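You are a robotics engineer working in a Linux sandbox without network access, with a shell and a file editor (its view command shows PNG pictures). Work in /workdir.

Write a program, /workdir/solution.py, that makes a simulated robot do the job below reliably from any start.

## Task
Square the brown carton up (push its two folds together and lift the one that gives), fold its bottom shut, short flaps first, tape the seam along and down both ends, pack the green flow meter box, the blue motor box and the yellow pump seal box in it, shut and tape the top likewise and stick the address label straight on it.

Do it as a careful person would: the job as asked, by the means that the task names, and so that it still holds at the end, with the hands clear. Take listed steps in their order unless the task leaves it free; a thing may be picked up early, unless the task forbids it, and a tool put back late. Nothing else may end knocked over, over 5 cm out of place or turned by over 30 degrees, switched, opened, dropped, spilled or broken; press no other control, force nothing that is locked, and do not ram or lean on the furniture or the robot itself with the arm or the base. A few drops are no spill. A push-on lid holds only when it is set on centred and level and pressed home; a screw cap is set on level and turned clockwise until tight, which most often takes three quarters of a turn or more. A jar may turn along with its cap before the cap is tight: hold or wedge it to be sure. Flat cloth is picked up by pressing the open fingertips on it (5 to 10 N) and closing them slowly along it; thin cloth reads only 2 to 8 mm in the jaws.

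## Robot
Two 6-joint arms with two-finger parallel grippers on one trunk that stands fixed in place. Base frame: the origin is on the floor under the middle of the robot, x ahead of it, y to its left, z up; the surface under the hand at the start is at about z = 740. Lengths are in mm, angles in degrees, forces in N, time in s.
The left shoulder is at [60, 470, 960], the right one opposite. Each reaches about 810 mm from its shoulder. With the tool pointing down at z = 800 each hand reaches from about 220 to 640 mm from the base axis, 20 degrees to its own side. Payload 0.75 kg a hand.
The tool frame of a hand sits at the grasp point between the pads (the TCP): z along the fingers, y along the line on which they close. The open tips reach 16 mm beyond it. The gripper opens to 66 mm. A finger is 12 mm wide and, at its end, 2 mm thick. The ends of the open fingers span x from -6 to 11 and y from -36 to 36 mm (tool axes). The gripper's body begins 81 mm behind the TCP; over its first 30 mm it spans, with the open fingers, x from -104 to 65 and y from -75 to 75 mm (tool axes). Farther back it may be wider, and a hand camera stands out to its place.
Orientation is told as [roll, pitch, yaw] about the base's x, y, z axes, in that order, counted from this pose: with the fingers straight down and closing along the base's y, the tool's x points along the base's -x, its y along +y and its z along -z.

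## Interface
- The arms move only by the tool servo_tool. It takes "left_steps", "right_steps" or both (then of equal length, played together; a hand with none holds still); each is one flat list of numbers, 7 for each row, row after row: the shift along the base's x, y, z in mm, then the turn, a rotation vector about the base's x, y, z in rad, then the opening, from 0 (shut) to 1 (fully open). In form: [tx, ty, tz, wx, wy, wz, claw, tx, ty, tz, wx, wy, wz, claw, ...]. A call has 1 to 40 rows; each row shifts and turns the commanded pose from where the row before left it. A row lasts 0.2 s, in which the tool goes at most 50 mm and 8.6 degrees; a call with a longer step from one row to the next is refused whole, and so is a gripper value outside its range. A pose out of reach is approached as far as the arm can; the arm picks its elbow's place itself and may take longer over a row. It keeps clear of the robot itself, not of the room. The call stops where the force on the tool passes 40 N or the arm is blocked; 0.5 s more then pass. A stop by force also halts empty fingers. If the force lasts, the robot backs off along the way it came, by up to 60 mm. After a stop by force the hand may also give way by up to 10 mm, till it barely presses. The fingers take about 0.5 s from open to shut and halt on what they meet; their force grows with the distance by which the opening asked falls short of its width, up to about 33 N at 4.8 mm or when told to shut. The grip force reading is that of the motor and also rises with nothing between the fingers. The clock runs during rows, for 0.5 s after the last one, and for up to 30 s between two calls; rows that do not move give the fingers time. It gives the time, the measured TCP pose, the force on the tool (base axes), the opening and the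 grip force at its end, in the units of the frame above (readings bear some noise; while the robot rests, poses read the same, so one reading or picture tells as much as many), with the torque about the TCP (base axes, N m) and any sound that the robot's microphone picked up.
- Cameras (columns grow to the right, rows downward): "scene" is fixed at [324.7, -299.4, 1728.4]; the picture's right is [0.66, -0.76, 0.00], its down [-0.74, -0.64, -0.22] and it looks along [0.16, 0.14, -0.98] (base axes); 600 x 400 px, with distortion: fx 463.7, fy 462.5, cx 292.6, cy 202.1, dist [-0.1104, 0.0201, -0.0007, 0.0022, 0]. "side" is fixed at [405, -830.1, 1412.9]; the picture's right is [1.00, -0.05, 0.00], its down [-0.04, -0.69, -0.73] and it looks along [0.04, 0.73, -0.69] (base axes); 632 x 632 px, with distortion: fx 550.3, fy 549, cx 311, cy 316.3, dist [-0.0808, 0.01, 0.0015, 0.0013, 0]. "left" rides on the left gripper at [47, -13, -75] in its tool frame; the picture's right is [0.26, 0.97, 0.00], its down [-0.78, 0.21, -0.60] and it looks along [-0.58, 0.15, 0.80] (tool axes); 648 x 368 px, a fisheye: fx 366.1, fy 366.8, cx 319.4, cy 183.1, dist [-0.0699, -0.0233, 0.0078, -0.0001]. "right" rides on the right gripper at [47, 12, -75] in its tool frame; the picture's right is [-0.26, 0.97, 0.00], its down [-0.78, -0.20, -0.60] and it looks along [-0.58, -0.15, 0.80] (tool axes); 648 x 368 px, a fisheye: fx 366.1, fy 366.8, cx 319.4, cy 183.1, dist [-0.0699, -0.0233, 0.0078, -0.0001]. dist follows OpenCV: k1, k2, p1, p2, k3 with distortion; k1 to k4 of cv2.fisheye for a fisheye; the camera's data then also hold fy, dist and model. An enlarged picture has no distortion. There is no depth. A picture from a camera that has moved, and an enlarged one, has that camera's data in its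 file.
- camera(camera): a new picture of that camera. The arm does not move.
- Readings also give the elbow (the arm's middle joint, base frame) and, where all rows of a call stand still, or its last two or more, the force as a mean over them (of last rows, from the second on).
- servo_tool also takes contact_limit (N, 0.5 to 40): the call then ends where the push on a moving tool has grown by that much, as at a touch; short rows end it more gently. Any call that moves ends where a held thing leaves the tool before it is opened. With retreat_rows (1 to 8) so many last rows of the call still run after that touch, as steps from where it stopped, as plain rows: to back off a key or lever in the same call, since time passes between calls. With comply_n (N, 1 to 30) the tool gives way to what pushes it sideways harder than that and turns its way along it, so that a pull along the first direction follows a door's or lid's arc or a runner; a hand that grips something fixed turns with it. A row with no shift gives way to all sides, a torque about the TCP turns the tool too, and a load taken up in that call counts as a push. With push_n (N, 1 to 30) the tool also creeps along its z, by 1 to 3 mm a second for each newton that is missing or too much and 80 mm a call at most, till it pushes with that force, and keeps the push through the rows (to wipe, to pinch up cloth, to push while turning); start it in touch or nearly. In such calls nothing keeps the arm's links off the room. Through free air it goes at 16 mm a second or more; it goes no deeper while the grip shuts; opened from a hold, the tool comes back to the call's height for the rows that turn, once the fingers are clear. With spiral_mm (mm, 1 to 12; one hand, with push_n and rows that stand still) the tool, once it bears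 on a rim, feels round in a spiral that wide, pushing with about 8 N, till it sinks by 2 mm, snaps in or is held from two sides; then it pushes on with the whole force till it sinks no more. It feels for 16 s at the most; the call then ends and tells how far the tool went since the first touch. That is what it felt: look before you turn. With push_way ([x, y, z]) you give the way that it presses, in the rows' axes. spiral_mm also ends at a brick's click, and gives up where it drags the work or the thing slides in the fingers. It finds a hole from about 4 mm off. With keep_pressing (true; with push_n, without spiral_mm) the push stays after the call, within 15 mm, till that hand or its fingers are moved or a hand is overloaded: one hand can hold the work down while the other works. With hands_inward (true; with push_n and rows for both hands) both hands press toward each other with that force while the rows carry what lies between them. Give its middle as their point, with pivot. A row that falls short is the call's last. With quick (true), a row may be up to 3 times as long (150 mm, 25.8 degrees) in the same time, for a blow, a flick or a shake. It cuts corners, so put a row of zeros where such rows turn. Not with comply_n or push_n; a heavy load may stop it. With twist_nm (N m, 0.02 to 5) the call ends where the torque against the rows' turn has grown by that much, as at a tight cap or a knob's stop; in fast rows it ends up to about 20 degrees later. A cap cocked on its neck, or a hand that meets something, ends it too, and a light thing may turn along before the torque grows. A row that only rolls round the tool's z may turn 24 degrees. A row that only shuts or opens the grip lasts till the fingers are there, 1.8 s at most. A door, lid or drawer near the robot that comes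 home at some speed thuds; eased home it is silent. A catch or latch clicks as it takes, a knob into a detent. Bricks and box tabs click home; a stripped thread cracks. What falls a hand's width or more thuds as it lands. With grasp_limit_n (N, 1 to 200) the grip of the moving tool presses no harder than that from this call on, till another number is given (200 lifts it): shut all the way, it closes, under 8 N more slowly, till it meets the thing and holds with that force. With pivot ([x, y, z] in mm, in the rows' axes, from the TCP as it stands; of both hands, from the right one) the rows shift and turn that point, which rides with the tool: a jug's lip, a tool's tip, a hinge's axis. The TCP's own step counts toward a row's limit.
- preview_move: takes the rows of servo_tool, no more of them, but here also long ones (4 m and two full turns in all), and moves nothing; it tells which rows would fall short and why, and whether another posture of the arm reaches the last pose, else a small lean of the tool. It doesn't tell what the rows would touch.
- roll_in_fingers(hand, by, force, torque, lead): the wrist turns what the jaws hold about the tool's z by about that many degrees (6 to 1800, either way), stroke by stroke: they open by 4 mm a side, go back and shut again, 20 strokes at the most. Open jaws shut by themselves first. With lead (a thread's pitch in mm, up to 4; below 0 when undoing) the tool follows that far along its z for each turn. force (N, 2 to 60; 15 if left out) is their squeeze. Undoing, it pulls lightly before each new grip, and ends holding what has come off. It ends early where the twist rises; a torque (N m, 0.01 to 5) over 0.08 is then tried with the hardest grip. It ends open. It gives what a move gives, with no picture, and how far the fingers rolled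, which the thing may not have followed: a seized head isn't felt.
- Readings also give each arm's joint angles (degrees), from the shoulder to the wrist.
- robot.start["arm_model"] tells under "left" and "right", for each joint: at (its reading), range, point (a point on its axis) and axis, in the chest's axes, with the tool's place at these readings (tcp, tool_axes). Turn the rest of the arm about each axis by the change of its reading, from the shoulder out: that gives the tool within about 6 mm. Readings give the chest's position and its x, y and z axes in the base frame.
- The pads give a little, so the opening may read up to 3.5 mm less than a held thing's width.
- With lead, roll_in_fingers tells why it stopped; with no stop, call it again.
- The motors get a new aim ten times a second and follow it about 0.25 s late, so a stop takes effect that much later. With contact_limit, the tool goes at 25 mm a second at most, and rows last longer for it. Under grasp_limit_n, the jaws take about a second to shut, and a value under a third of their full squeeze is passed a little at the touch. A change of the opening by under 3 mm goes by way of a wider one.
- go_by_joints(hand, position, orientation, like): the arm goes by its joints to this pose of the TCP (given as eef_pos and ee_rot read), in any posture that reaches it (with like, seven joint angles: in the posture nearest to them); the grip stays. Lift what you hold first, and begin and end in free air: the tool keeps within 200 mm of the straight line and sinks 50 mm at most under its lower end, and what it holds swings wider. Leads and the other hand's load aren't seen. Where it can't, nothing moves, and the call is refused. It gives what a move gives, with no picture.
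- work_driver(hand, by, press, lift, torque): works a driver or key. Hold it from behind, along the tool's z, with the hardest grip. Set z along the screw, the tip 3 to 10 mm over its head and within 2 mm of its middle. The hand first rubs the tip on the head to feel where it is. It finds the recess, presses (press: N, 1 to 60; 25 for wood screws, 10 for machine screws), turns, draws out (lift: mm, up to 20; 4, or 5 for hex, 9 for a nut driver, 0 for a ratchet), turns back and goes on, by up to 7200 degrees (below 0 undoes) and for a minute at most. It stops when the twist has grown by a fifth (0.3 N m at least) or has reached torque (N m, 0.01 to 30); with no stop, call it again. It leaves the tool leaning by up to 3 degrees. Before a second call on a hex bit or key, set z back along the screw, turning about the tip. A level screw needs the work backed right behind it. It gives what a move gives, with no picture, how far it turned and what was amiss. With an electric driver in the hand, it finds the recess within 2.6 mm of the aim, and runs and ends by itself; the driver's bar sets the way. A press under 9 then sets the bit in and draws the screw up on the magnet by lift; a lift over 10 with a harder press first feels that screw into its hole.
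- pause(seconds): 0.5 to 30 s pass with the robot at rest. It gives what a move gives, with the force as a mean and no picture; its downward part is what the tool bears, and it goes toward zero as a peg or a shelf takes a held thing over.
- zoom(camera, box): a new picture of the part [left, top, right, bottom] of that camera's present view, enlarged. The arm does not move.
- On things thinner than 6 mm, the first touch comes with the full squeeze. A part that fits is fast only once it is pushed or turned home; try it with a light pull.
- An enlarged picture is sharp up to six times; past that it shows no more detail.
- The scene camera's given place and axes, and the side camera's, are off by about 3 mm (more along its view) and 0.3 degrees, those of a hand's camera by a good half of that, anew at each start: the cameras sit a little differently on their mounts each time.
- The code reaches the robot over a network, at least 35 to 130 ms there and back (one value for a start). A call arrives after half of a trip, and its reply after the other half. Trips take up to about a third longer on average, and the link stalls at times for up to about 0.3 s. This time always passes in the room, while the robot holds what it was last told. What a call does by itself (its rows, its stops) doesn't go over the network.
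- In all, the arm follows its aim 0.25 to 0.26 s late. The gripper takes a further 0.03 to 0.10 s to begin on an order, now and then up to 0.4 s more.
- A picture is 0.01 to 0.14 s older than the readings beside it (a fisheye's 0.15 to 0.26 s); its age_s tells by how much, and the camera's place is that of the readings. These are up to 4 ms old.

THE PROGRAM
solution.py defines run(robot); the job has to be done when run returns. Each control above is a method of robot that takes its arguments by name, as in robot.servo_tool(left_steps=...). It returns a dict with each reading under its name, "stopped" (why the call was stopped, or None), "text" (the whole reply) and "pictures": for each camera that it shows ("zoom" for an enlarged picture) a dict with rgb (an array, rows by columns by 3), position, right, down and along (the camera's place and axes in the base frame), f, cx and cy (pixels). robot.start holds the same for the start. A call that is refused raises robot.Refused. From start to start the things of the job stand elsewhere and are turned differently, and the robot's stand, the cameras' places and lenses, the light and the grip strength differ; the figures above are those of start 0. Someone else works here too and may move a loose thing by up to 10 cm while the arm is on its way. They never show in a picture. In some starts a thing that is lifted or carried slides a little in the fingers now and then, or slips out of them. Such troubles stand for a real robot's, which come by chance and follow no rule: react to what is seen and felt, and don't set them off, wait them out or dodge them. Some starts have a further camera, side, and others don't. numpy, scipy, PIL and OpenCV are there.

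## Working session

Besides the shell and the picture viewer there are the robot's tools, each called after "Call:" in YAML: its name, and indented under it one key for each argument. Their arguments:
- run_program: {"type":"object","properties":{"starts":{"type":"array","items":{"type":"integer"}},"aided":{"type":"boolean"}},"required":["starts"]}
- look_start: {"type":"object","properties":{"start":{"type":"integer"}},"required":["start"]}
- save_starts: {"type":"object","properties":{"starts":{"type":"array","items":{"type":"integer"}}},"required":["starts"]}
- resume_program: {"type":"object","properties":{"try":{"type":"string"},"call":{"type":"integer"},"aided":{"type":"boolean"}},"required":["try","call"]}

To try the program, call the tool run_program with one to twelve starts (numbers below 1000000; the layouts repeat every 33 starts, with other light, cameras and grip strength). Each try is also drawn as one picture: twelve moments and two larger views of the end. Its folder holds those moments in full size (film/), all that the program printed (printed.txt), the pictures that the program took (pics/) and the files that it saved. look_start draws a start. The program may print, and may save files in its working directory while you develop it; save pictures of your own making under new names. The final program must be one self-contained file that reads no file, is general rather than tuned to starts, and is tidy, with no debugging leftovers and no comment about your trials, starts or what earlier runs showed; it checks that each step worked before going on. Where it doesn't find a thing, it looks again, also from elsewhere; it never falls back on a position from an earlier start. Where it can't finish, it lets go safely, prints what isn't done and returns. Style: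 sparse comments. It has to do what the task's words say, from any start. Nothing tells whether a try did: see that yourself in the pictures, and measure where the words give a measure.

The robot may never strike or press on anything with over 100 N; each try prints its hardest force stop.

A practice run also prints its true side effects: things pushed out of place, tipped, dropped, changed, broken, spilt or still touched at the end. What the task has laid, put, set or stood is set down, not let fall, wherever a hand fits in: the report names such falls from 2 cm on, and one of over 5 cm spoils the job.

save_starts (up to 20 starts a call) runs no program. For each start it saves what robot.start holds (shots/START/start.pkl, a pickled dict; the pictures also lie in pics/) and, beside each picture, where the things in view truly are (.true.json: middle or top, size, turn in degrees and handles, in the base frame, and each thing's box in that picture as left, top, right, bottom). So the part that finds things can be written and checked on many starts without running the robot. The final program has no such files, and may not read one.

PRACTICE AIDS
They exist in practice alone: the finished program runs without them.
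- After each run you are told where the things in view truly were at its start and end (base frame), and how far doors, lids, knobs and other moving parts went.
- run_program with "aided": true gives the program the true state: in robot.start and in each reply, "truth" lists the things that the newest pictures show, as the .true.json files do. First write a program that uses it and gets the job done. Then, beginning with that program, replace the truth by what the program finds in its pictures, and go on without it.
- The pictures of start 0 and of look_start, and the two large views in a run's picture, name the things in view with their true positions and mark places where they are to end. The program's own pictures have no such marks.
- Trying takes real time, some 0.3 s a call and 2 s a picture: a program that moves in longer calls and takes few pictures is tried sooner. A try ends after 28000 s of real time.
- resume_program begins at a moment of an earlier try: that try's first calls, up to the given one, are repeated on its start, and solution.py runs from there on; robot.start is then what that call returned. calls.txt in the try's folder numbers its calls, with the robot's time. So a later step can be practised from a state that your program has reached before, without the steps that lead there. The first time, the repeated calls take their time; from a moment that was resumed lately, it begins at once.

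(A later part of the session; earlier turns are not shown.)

```bash
cd /workdir; for r in 042 043 044 046 048 049 051 053 056 057 059; do echo "=== $r"; cat runs/${r}_start5/solution.py | tail -n +3; done
```

```text
=== 042
def run(robot):
    b=Bot(robot); b.cam('scene'); b.last=b.r.pause(seconds=.5); h='right'
    def pic(n): b.zoom_at('scene',[420,-140,930],200,n)
    def errs(): print('       e',*[(b.pose(h)[0]-b.cmd[h][0]).round() for h in SH])
    c,u,v=box(b)
    g=A([399,-616,769.]); G=rot(Z,10); p,R=g+G@PT,G@RT
    b.path({'left':[both(c,u,-45,0,90)],h:[(b.cmd[h][0]+[-20,-90,40],)]})
    b.path({h:jway(h,b.q(h),ik(h,p+Z*130,R)[0],20)},v=200,w=42); b.go(h,p+Z*40,R,1.); b.show(h,q=True)
    b.go(h,p,v=60); b.go(h,g=0.); b.last=b.r.pause(seconds=.5); b.show(h)
    b.go(h,p+Z*30,v=40); b.go(h,p+Z*200,v=100)
    q1=ik(h,A([450,-380,1130.]),gunG(152,13)@RT)[1]
    b.path({h:jway(h,b.q(h),q1,8)},v=150,w=42); b.show(h,q=True)
    b.path({'left':[both(c,u,-45,0,45),both(c,u,-45,4,20,.75),both(c,u,-45,7,0,.58),both(c,u,-45,10,0,.58)]},v=60); bshow(b,'held'); errs()
    c,u,v=box(b)
    b.path({h:[roller(c,u,165,40,13),roller(c,u,155,-40,13)]}); print(rollnow(b,c,u))
    b.cam('scene','a'); print(gun_pose(b.pic_reply),b.pose(h))
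    b.cam('side','b')
    b.mark('ready')
=== 043
def run(robot):
    b=Bot(robot); b.cam('scene'); b.last=b.r.pause(seconds=.5); h='right'
    def pic(n): b.zoom_at('scene',[420,-140,930],200,n)
    def errs(): print('       e',*[(b.pose(h)[0]-b.cmd[h][0]).round() for h in SH])
    c,u,v=box(b)
    g=A([399,-616,769.]); G=rot(Z,10); p,R=g+G@PT,G@RT
    b.path({'left':[both(c,u,-45,0,90)],h:[(b.cmd[h][0]+[-20,-90,40],)]})
    b.path({h:jway(h,b.q(h),ik(h,p+Z*130,R)[0],20)},v=200,w=42); b.go(h,p+Z*40,R,1.); b.show(h,q=True)
    b.go(h,p,v=60); b.go(h,g=0.); b.last=b.r.pause(seconds=.5); b.show(h)
    b.go(h,p+Z*30,v=40); b.go(h,p+Z*200,v=100)
    qa=A([-12,-12,118,0,14,5.]); qb=A([-12,-12,118,0,-14,5.]); q1=ik(h,A([500,-330,1130.]),gunG(152,13)@RT)[1]
    b.path({h:jway(h,b.q(h),qa,8)},v=150,w=42); b.show(h,q=True)
    b.goj(h,*fk(h,qb)[:2],qb); b.show(h,q=True)
    b.path({h:jway(h,qb,q1,8)},v=150,w=42); b.show(h,q=True)
    b.path({'left':[both(c,u,-45,0,45),both(c,u,-45,4,20,.75),both(c,u,-45,7,0,.58),both(c,u,-45,10,0,.58)]},v=60); bshow(b,'held'); errs()
    c,u,v=box(b)
    b.path({h:[roller(c,u,165,40,13),roller(c,u,155,-40,13)]}); print(rollnow(b,c,u))
    b.cam('scene','a'); print(gun_pose(b.pic_reply),b.pose(h))
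    b.cam('side','b')
    b.mark('ready')
=== 044
def run(robot):
    b=Bot(robot); b.cam('scene'); b.last=b.r.pause(seconds=.5); h='right'
    def pic(n): b.zoom_at('scene',[440,-160,930],170,n); b.zoom_at('side',[440,-160,930],170,'s'+n)
    c,u,v=box(b); o=A([16,5,8.])
    def go(x,z,l,**k):
        b.go(h,*roller(c,u,x-o[0],z-o[2]+10*(z<-5),l,side=0),**k); bshow(b,(x,z,l)); r=rollnow(b,c,u); r[:3]+=o
        print('      ',r,A(b.last['right_force']).round(),b.last['text'][b.last['text'].lower().find('sound'):][:100] if 'sound' in b.last['text'].lower() else '')
    go(130,-45,13,v=40); go(100,-45,13,v=30); pic('a')
    go(100,-20,13,v=30); go(98,0,15,v=30); go(95,8,20,v=30); pic('b')
    go(75,8,25,v=30); go(40,8,30,v=30); pic('c')
    b.mark('top')
=== 046
def run(robot):
    b=Bot(robot); b.cam('scene'); b.last=b.r.pause(seconds=.5); h='right'
    def pic(n): b.zoom_at('scene',[420,-140,930],170,n); b.zoom_at('side',[420,-140,930],170,'s'+n)
    c,u,v=box(b); o=A([16,5,8.])
    def go(x,z,l,**k):
        b.go(h,*roller(c,u,x-o[0],z-o[2]+10*(z<-5),l,side=0),**k); bshow(b,(x,z,l)); r=rollnow(b,c,u); r[:3]+=o
        print('      ',r,A(b.last['right_force']).round(),b.last['text'][b.last['text'].lower().find('sound'):][:100] if 'sound' in b.last['text'].lower() else '')
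    p=both(c,u,-45,0,30)[0]
    b.path({'left':[(p,),(p+v*190-u*20+Z*10,)]}); bshow(b,'left off')
    go(0,8,30,v=30); go(-50,8,30,v=30); pic('a')
    b.mark('mid')
=== 048
def run(robot):
    b=Bot(robot); b.cam('scene'); b.last=b.r.pause(seconds=.5); h='right'
    def pic(n): b.zoom_at('side',[310,-80,910],130,n)
    c,u,v=box(b)
    def go(x,z,l,**k):
        b.go(h,*roller(c,u,x,z,l),**k); c1,u1,_=box(b)
        print((x,z,l),'read',rollnow(b,c,u),'true',rolltrue(b,c1,u1),'w%.0f'%b.last['right_width'],(c1-c).round(),heard(b))
    go(-95,0,38,v=40)
    b.path({'left':[both(c,u,40,0,50,0,40),both(c,u,40,0,10,0,40),both(c,u,40,8,0,0,40)]},v=80)
    for x in (-120,-135,-145,-155): go(x,0,42,v=30)
    pic('a')
    for x,z in ((-150,-12),(-138,-25),(-130,-40),(-130,-55)): go(x,z,48,v=30)
    pic('b')
    b.mark('down')
    go(-130,-55,38,v=30); pic('c'); go(-130,-55,28,v=30); pic('d'); go(-135,-55,15,v=30); pic('e')
    go(-170,-55,15,v=30); pic('f'); go(-200,0,25,v=50); pic('g')
    b.mark('cut')
=== 049
def run(robot):
    b=Bot(robot); b.cam('scene'); b.last=b.r.pause(seconds=.5); h='right'
    def pic(n): b.zoom_at('side',[310,-80,910],130,n)
    c,u,v=box(b)
    def go(x,z,l,**k):
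        b.go(h,*roller(c,u,x,z,l,side=6),**k); c1,u1,_=box(b)
        print((x,z,l),'read',rollnow(b,c,u),'true',rolltrue(b,c1,u1),'w%.0f'%b.last['right_width'],(c1-c).round(),heard(b))
    for x,z in ((-135,0),(-112,-2),(-108,-20),(-108,-40)): go(x,z,52,v=30)
    pic('a')
    b.mark('down')
    go(-108,-38,40,v=30); go(-108,-36,30,v=30); pic('b'); go(-112,-36,18,v=30); pic('c')
    go(-170,-36,18,v=30); pic('d'); go(-200,0,25,v=50); pic('e')
    b.mark('cut')
=== 051
def run(robot):
    b=Bot(robot); b.cam('scene'); b.last=b.r.pause(seconds=.5); h='right'
    def pic(n): b.zoom_at('side',[290,-80,910],160,n)
    c,u,v=box(b)
    def go(x,z,l,**k):
        b.go(h,*roller(c,u,x,z,l,side=6),**k); c1,u1,_=box(b)
        print((x,z,l),'true',rolltrue(b,c1,u1),'w%.0f'%b.last['right_width'],(c1-c).round(),heard(b)); return 'snap' in heard(b)
    for x in range(-150,-290,-12):
        if go(x,-40,45,v=40): break
    pic('a')
    go(x,60,30); pic('b')
    b.mark('cut')
=== 053
def run(robot):
    b=Bot(robot); b.cam('scene'); b.last=b.r.pause(seconds=.5); h='right'
    def pic(n): b.zoom_at('side',[400,-120,880],260,n); b.zoom_at('scene',[400,-120,880],260,'s'+n)
    def errs(): print('       e',*[(b.pose(h)[0]-b.cmd[h][0]).round() for h in SH])
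    c,u,v=box(b)
    g=A([399,-616,769.]); G=rot(Z,10); p,R=g+G@PT,G@RT
    q=both(c,u,40,0,50,0,40); b.path({'left':[q,(q[0]+v*160+Z*30,)]})
    qa=A([-12,-12,118,0,14,5.]); qb=A([-12,-12,118,0,-14,5.])
    b.path({h:[roller(c,u,-150,110,30),([440,-330,1130.],gunG(152,20)@RT)]})
    b.path({h:jway(h,b.q(h),qb,8)},v=150,w=42); b.goj(h,*fk(h,qa)[:2],qa)
    b.path({h:jway(h,qa,ik(h,p+Z*200,R)[0],8)+[(p+Z*45,R)]},v=150,w=42); b.show(h)
    b.by(h,[0,0,-60],v=25,contact_limit=4); b.show(h); b.go(h,g=1.); b.by(h,[0,0,120],v=100)
    b.cam('scene'); print(gun_pose(b.pic_reply)); b.mark('gunback')
    c,u,v=box(b); zg=-22
    w=flipway(c,u,0,0,zg+40,70); q1=ik(h,*w[h][:2])[0]; print(q1)
    b.by(h,[0,0,100]); b.path({h:jway(h,b.q(h),ik(h,w[h][0]+Z*70-v*20,w[h][1])[0],10)},w=42)
    b.path(seq(w,flipway(c,u,0,0,zg,25))); 
    b.path(seq(flipway(c,u,0,0,zg,0),flipway(c,u,0,7,zg)),v=40); errs(); bshow(b,'squeeze'); pic('a')
    b.mark('sq')
    def T():
        t=tr(b); print({k:(t[k]['centre'],t[k]['tilt']) for k in('C','back wall') if k in t})
    for phi,up in ((0,35),(45,55),(90,55),(135,30),(180,0)):
        b.path(seq(flipway(c,u,phi,7,zg+up)),v=60,w=30); errs(); T()
        if phi==90: pic('b')
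    pic('c'); b.mark('air')
=== 056
def run(robot):
    b=Bot(robot); b.cam('scene'); b.last=b.r.pause(seconds=.5); h='right'
    def pic(n): b.zoom_at('side',[400,-120,850],260,n)
    def errs(): print('       e',*[(b.pose(h)[0]-b.cmd[h][0]).round() for h in SH])
    c,u,v=box(b); zg=-14
    def T():
        t=tr(b); print('   ',*[t[k]['centre'] for k in('C','back wall','left wall','right wall') if k in t])
    w=flipway(c,u,0,0,zg+40,70)
    b.by(h,[0,0,100]); b.path({h:jway(h,b.q(h),ik(h,w[h][0]+Z*70-v*20,w[h][1])[0],10)},w=42)
    b.path(seq(w,flipway(c,u,0,0,zg,25)))
    off={k:np.zeros(3) for k in SH}
    def step(phi,up,F=15,gap=0,**kw):
        w=flipway(c,u,phi,F,zg+up,gap); d=flipway(c,u,phi,0,zg+up,gap)
        ok=b.path({k:[(w[k][0]+off[k],*w[k][1:])] for k in SH},v=70,w=35,**kw)
        e={k:d[k][0]-b.pose(k)[0] for k in SH}; m=(e['left']+e['right'])@v/2
        for k in SH: off[k]=off[k]+.8*(e[k]-v*(e[k]@v-m))
        print(phi,up,*[e[k].round() for k in SH],end=''); T()
    step(0,0,0,15); step(0,0,0,8); step(0,0); off['left']=off['left']+Z*20
    for phi,up in ((0,25),(10,55),(45,72),(90,75),(135,65),(170,30)):
        step(phi,up)
    off['left']=off['left']-Z*15
    for up in (-10,-35,-48): step(186,up)
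    pic('c')
    step(186,-48,0); b.path(seq(flipway(c,u,186,0,zg-30,40)),v=80); b.cam('scene'); b.mark('free'); T()
    c,u,v=box(b); bshow(b,'up')
    b.path({k:[(b.cmd[k][0]+Z*170,None,0.)] for k in SH})
    w=splay(c,u,0,0,0,50,10); b.path({h:jway(h,b.q(h),ik(h,w[h][0]+Z*30-v*30,w[h][1])[0],10)},w=42)
    b.path(seq(w,splay(c,u,0,0,0,0,12))); errs()
    for x in ((0,1,0),(12,4,2),(28,4,3),(44,3,3)):
        b.path(seq(splay(c,u,*x)),v=60); bshow(b,x); errs()
    pic('d')
    b.path(seq(splay(c,u,22,0,0,0,10),splay(c,u,15,0,0,60,10)),v=100); bshow(b,'rest'); b.mark('splayed')
=== 057
def run(robot):
    b=Bot(robot); b.cam('scene'); b.last=b.r.pause(seconds=.5); h='right'
    def pic(n): b.zoom_at('side',[400,-120,850],200,n)
    c,u,v=box(b); c[2]=747
    def reach(h,p,R,g=None,n=2,**k):
        b.go(h,p,R,g,**k)
        for i in range(n):
            e=p-b.pose(h)[0]
            if np.linalg.norm(e)<2: break
            b.by(h,e,v=60)
        return b.cmd[h][0]-p
    def pick(h,p,top,yaw,pitch,off=0):
        R=down(yaw,pitch); p=A([*p,top+16*np.cos(np.radians(pitch))-17])-rot(Z,yaw)@X*off
        b.go(h,*lean(h,p*[1,1,0]+Z*985,R),1.,v=200,w=42); o=reach(h,p+Z*35,R); b.go(h,p+o,v=60); b.show(h,'at'); print(p)
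        b.go(h,g=0.); b.show(h,'grip'); b.path({h:[lean(h,p+Z*60,R),lean(h,p*[1,1,0]+Z*985,R)]},v=120)
    def put(H,du,s,face,pitch,w):
        R=rot(u,16*s)@down(head(u*face),pitch); p=c+u*du+v*s*27+Z*(H+6)
        b.go(h,p*[1,1,0]+Z*985,R,v=200,w=42); o=reach(h,p+Z*110,R); b.go(h,p+o+Z*25,v=70); bshow(b,'in'); b.show(h)
        b.by(h,[0,0,-40],v=25,contact_limit=4); b.show(h,'down'); print(p); bshow(b,'down')
        return R,p
    def out(w):
        b.go(h,g=(w+10)/66); b.by(h,Z*40,v=60); b.by(h,Z*170); b.cam('scene'); b.last=b.r.pause(seconds=.5); bshow(b,'out')
        for k,t in tr(b).items():
            if 'box' in k: d=A(t['centre'])-c; print('   ',k[:5],(A([u,v,Z])@d).round(),t['yaw'],t['tilt'])
    b.go('left',[300,300,1020],down(-30,10))
    pick(h,(337,102),778,18,22); put(38,0,1,1,22,48); pic('a'); out(48); b.mark('g')
    pick(h,(573,4),768,26,34,10); put(28,35,-1,1,28,52); pic('b'); out(52); b.mark('y')
    k='left'; pick(k,(365,189),780,-25,10); R=down(-28,10); p=A([300,110,780.])
    b.go(k,p+Z*100,R); o=reach(k,p+Z*25,R); b.by(k,[0,0,-40],v=25,contact_limit=4); b.show(k,'set'); b.go(k,g=1.); b.by(k,Z*60,v=100); b.go(k,[300,300,1020],down(-30,10))
    b.cam('scene'); t=truth(b.pic_reply).get('blue motor box',{'centre':[300,110,760]}); print(t)
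    pick(h,t['centre'][:2],780,62,20); put(40,-30,-1,1,5,50); pic('c'); out(50); b.zoom_at('scene',c,200,'d'); b.mark('b')
=== 059
def run(robot):
    b=Bot(robot); b.cam('scene'); b.last=b.r.pause(seconds=.5); h='left'
    def lab(): t=tr(b).get('address label'); print('  L',t and (t['centre'],t['yaw'],t['tilt']),'w',b.last['left_width'],heard(b))
    c,u,v=box(b); S=int(os.environ.get('S',1))
    b.zoom_at('scene',[750,-260,850],220,'leaf')
    b.go(h,[380,200,930],down(-45,30)); p,R=flat([430,110,815],0,22,S)
    b.go(h,p+[-30,0,80],R,.45); o=reach(b,h,p+[-30,0,4],R); b.show(h,q=True); b.cam(h,'a')
    b.go(h,p+o,v=40); b.show(h); b.go(h,g=0.); lab(); b.zoom_at('scene',[440,110,815],120,'b')
    b.mark('pinch')
    for d in ([-20,0,6],[-30,0,10],[-30,0,10],[0,0,60]): b.by(h,d,v=40); lab()
    b.zoom_at('scene',b.pose(h)[0],120,'c'); b.cam(h,'d')
    b.mark('drawn')
    p,R=flat(c-u*38+v*38+Z*54,head(u),30,S)
    b.by(h,Z*120); o=reach(b,h,p+Z*70,R); lab(); b.show(h,q=True); b.zoom_at('side',p,150,'e')
    for z in (35,20,8): b.go(h,p+o+Z*z,v=40); lab()
    b.zoom_at('side',p,150,'f'); b.zoom_at('scene',c+Z*54,150,'g')
    b.mark('laid')
```

View /workdir/start0/pics/000_scene.png

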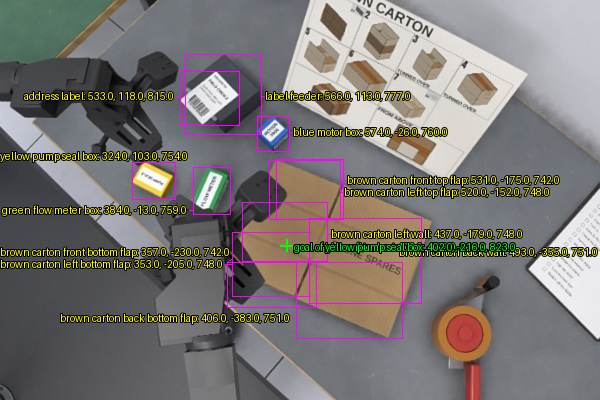

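View /workdir/start0/pics/000_side.png

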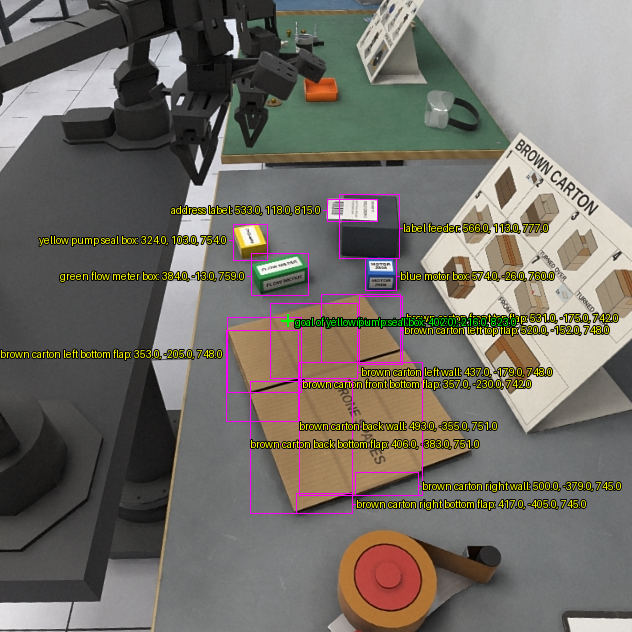

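```bash
cd /workdir; grep -n -A6 -E "^def (gunG|push|frame|down|gun_pose)" lib.py; cat stats.py | head -30; cat tab.py; ./py tab.py
```

```text
11:def frame(z,y):
12-    z=unit(z); y=unit(A(y,float)-z*np.dot(y,z)); return np.column_stack([np.cross(y,z),y,z])
13:def down(yaw=0,tilt=0,roll=0):
14-    "tool down, leaning by tilt so that the tip points toward heading yaw; roll about the tool's own axis (as seen from above)"
15-    return rot(Z,yaw)@rot(Y,-tilt)@rot(Z,roll)@R0
16-SH={'left':A([60.,470,960]),'right':A([60.,-470,960])}
17-L1,OFF,L2,L3=305.9,11.31,300.,199.7
18-def ik(h,p,R):
19-    "list of (q0,q1,q3,q4,q5,q6), right-handed about z-up waist"
--
190:def gun_pose(r):
191-    t=truth(r).get('red tape gun')
192-    return None if t is None else (A(t['centre']),t['yaw'],t['tilt'],A(t['handles'][0]))
193-LIM=A([[-175,-104,2,-175,-105,-175],[175,70,178,175,126,175.]])
194-def trace(h,poses,q=None,step=20,astep=5):
195-    "joint path through poses (nearest branch); None where out of reach"
196-    out=[]
--
207:def gunG(head,lam):
208-    u=rot(Z,head)@X; l=np.radians(lam); xg=-Z*np.cos(l)-u*np.sin(l); yg=-u*np.cos(l)+Z*np.sin(l); return np.column_stack([xg,yg,np.cross(xg,yg)])
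209-def _goj(s,h,p,R,q):
210-    s.last=s.r.go_by_joints(hand=h,position=[float(x) for x in p],orientation=[float(x) for x in R2rpy(R)],like=[float(x) for x in np.insert(q,2,0)])
211-    s.cmd[h]=(A(p,float),R)
212-    if s.last['stopped']: print('STOP',s.last['stopped']); s.cmd[h]=s.pose(h)
213-Bot.goj=_goj
--
215:def push(h,p,R,F,g=None):
216-    "pose to command so that the soft arm rests at p, R while it exerts F"
217-    S=ik(h,p,R)
218-    if not S: raise RuntimeError(f'unreachable {h} {p.round()}')
219-    q=S[0]; p0,Rq=fk(h,q)[:2]; J=A([fk(h,q+d)[0]-p0 for d in np.eye(6)*.01])/np.radians(.01)/1000
220-    p1,R1=fk(h,q+np.degrees(J@A(F,float)/KJ))[:2]
221-    return p+p1-p0,R1@Rq.T@R,g
from lib import *
import glob
def things(s):
    T={}
    for f in glob.glob(f'shots/{s}/pics/*.true.json'):
        for t in json.load(open(f))['things']: T[t['name']]=t
    return T
def grey(rgb):
    p=rgb.reshape(-1,3)[::7].astype(float)+4; l=np.log(p[:,[0,2]]/p[:,1:2]); ok=(p[:,1]>45)&(p.max(1)<245); m=np.zeros(2)
    for r in (.35,.2,.1,.06):
        k=ok&(np.linalg.norm(l-m,axis=1)<r); m=np.median(l[k],0)
    return m,np.median(p[k,1])
if __name__=='__main__':
  S={}; G=[]
  for s in range(53):
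    T=things(s); P=start_of(s)['pictures']
    for k,C in P.items():
        g,lum=grey(C['rgb']); G.append([*g,lum])
        if k in('left','right'): continue
        def samp(name,pts):
            u=project(C,pts).round().astype(int); H,W=C['rgb'].shape[:2]; u=u[(u>=0).all(1)&(u[:,0]<W)&(u[:,1]<H)]
            if not len(u): return
            p=C['rgb'][u[:,1],u[:,0]].astype(float)+4; l=np.log(p[:,[0,2]]/p[:,1:2])-g; n=np.linalg.norm(l,axis=1)
            if name in('label','feeder','table'): S.setdefault(name,[]).append([*np.median(l,0),np.median(p[:,1])/lum]); return
            m=n>max(.25,.7*np.percentile(n,90))
            if m.sum()>3: S.setdefault(name,[]).append([*np.median(l[m],0),np.median(p[m,1])/lum])
        def grid(t,sx,sy,z,o=(0,0)): return A([A(t['centre'])*[1,1,0]+rot(Z,t['yaw'])@[o[0]+x*sx,o[1]+y*sy,z] for x in np.linspace(-.5,.5,15) for y in np.linspace(-.5,.5,15)])
        for n,t in T.items():
            if n.endswith('box'): samp(n[:5],grid(t,*t['size'][:2],t['foot_top_z'][1]))
            if n=='brown carton': samp('card',grid(t,150,200,750))
import json,glob,pickle,numpy as np
names={}
for s in range(33):
    T={}
    for f in glob.glob(f'shots/{s}/pics/*.true.json'):
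        for t in json.load(open(f))['things']:
            T[t['name']]=t; names[t['name']]=t
    d=pickle.load(open(f'shots/{s}/start.pkl','rb'))
    def g(n):
        t=T.get(n)
        if not t: return '-'
        return '%d %d y%d'%(*t['centre'][:2],t['yaw'])
    print(s,'|C',g('brown carton'),'|G',g('green flow meter box'),'|B',g('blue motor box'),'|Y',g('yellow pump seal box'),'|F',g('label feeder'),'|T',g('red tape gun'),T['blue motor box']['foot_top_z'][0] if 'blue motor box' in T else '', list(d['pictures']).count('side'))
for n in names:
    if 'flap' not in n and 'wall' not in n: print(names[n])
print(list(names))
0 |C 444 -203 y-72 |G 384 -13 y19 |B 574 -26 y-4 |Y 324 103 y104 |F 566 113 y-97 |T - 740.0 1
1 |C 402 -171 y-79 |G 396 104 y21 |B 530 -28 y134 |Y 386 12 y-7 |F 585 96 y-104 |T 415 -589 y13 740.0 1
2 |C 437 -243 y-11 |G 439 201 y-140 |B 463 -39 y143 |Y 316 -53 y-109 |F 599 123 y-72 |T - 740.0 1
3 |C 455 -151 y-90 |G 321 191 y165 |B 414 177 y81 |Y 555 5 y-178 |F 551 160 y-90 |T - 740.0 1
4 |C 456 -287 y-15 |G 508 71 y48 |B 325 -64 y-100 |Y 478 -76 y104 |F - |T - 740.0 1
5 |C 380 -180 y-90 |G 337 102 y-162 |B 365 189 y-115 |Y 535 -29 y-147 |F 501 110 y-90 |T 399 -616 y10 740.0 1
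6 |C 480 -130 y-90 |G 340 173 y74 |B 580 19 y104 |Y 415 55 y104 |F 601 160 y-90 |T - 740.0 1
7 |C 436 -91 y-94 |G 415 381 y-19 |B 327 108 y116 |Y 454 123 y158 |F 591 279 y-70 |T - 740.0 1
8 |C - |G 316 23 y63 |B 381 128 y26 |Y 478 30 y-9 |F 529 159 y-105 |T - 740.0 1
9 |C 480 -195 y-57 |G 349 56 y-45 |B 308 -64 y152 |Y 331 191 y12 |F 567 113 y-66 |T - 740.0 1
10 |C 490 -147 y-118 |G 374 102 y-159 |B 404 195 y21 |Y 513 39 y66 |F 576 174 y-105 |T - 740.0 1
11 |C 390 -139 y-92 |G 351 129 y-3 |B 428 18 y27 |Y 437 229 y64 |F 591 165 y-115 |T - 740.0 1
12 |C 420 -49 y-69 |G 399 323 y-173 |B 318 185 y26 |Y 613 98 y-163 |F 625 235 y-73 |T - 740.0 1
13 |C 440 -105 y-63 |G 478 271 y38 |B 335 105 y118 |Y 474 127 y-67 |F - |T - 740.0 1
14 |C 412 -243 y-103 |G 513 12 y-108 |B 300 191 y94 |Y 389 -31 y-178 |F 636 -32 y-94 |T - 740.0 1
15 |C 363 -131 y-57 |G 354 85 y124 |B 422 251 y169 |Y 480 46 y-27 |F - |T - 740.0 1
16 |C 501 -217 y-101 |G 382 229 y31 |B 415 3 y-127 |Y 579 0 y169 |F - |T 464 -561 y12 740.0 1
17 |C - |G 545 35 y-25 |B 398 41 y-32 |Y 352 162 y123 |F 521 188 y-124 |T - 740.0 1
18 |C 415 -244 y-11 |G 300 142 y100 |B 345 -1 y77 |Y 574 -47 y-103 |F 506 143 y-112 |T - 740.0 1
19 |C 383 -273 y-79 |G 441 19 y75 |B 298 -30 y-116 |Y 539 -86 y55 |F 571 48 y-88 |T 464 -634 y4 740.0 1
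20 |C 442 -60 y-100 |G 382 138 y157 |B 358 354 y-173 |Y 541 172 y107 |F - |T - 740.0 1
21 |C 430 -253 y-91 |G 434 37 y101 |B 407 -85 y-107 |Y 347 156 y25 |F 551 60 y-90 |T 449 -666 y10 740.0 1
22 |C 418 -206 y-100 |G 411 22 y73 |B 305 -1 y-160 |Y 542 -51 y175 |F 575 97 y-76 |T - 740.0 1
23 |C 393 -111 y-83 |G 318 151 y-5 |B 423 85 y-162 |Y 320 236 y99 |F 556 123 y-110 |T - 740.0 1
24 |C 380 -180 y-90 |G 257 166 y-153 |B 294 71 y-159 |Y 395 -20 y-178 |F 501 110 y-90 |T - 740.0 1
25 |C 376 -157 y-77 |G 379 141 y-65 |B 563 34 y-119 |Y 354 21 y100 |F 565 180 y-74 |T - 740.0 1
26 |C 430 -230 y-90 |G 353 140 y-15 |B 436 23 y88 |Y 551 -66 y142 |F 551 60 y-90 |T - 740.0 1
27 |C 480 -80 y-90 |G 431 215 y76 |B 554 81 y123 |Y 335 253 y-42 |F 601 210 y-90 |T - 740.0 1
28 |C 424 -253 y-86 |G 329 229 y-111 |B 482 251 y46 |Y 381 -27 y68 |F 621 82 y-70 |T - 740.0 1
29 |C - |G 426 156 y1 |B 285 38 y-84 |Y 425 -5 y64 |F 551 110 y-90 |T 449 -616 y10 740.0 1
30 |C 355 -148 y-71 |G 335 170 y-22 |B 521 -41 y164 |Y 401 66 y147 |F 607 128 y-50 |T - 740.0 1
31 |C 445 -141 y-84 |G 311 266 y-154 |B 448 182 y10 |Y 467 49 y-78 |F - |T - 740.0 1
32 |C 493 -133 y-94 |G 468 182 y-173 |B 317 164 y177 |Y 475 89 y172 |F 601 160 y-90 |T - 740.0 1
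{'name': 'brown carton', 'centre': [493.0, -133.0, 742.0], 'size': [210.0, 101.0, 4.0], 'yaw': -94.0, 'tilt': 0, 'foot_top_z': [740.0, 743.0]}
{'name': 'green flow meter box', 'centre': [468.0, 182.0, 759.0], 'size': [95.0, 48.0, 38.0], 'yaw': -173.0, 'tilt': 0, 'foot_top_z': [740.0, 778.0], 'box': [293, 94, 358, 196]}
{'name': 'brown carton inside', 'top': [448.0, -130.0, 823.0], 'size': [198.0, 148.0], 'yaw': -94.0}
{'name': 'blue motor box', 'centre': [317.0, 164.0, 760.0], 'size': [50.0, 50.0, 40.0], 'yaw': 177.0, 'tilt': 0, 'foot_top_z': [740.0, 780.0], 'box': [313, -37, 397, 39]}
{'name': 'yellow pump seal box', 'centre': [475.0, 89.0, 754.0], 'size': [75.0, 52.0, 28.0], 'yaw': 172.0, 'tilt': 0, 'foot_top_z': [740.0, 768.0], 'box': [196, 85, 269, 175]}
{'name': 'address label', 'centre': [568.0, 160.0, 815.0], 'size': [76.0, 100.0, 0.0], 'yaw': -90.0, 'tilt': 0, 'foot_top_z': [814.0, 816.0], 'box': [236, 209, 328, 285]}
{'name': 'label feeder', 'centre': [601.0, 160.0, 777.0], 'size': [120.0, 118.0, 75.0], 'yaw': -90.0, 'tilt': 0, 'foot_top_z': [740.0, 815.0], 'box': [215, 186, 339, 304]}
{'name': 'red tape gun', 'centre': [449.0, -616.0, 769.0], 'size': [307.0, 125.0, 58.0], 'yaw': 10.0, 'tilt': 0, 'foot_top_z': [740.0, 798.0], 'handles': [[360.0, -649.0, 769.0]], 'box': [-44, 71, -17, 114]}
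{'name': 'torn diaphragm', 'centre': [420.0, 810.0, 748.0], 'size': [50.0, 50.0, 17.0], 'yaw': -90.0, 'tilt': 0, 'foot_top_z': [740.0, 757.0], 'box': [454, 68, 496, 112]}
{'name': 'carton leaflet', 'centre': [829.0, -260.0, 873.0], 'size': [420.0, 193.0, 265.0], 'yaw': -90.0, 'tilt': 0, 'foot_top_z': [740.0, 1005.0], 'box': [16, 214, 225, 422]}
['brown carton', 'green flow meter box', 'brown carton inside', 'blue motor box', 'yellow pump seal box', 'address label', 'label feeder', 'brown carton left bottom flap', 'brown carton front bottom flap', 'brown carton left wall', 'brown carton left top flap', 'brown carton back bottom flap', 'brown carton front top flap', 'brown carton back wall', 'brown carton right bottom flap', 'brown carton right wall', 'brown carton back top flap', 'red tape gun', 'torn diaphragm', 'brown carton right top flap', 'carton leaflet']
```

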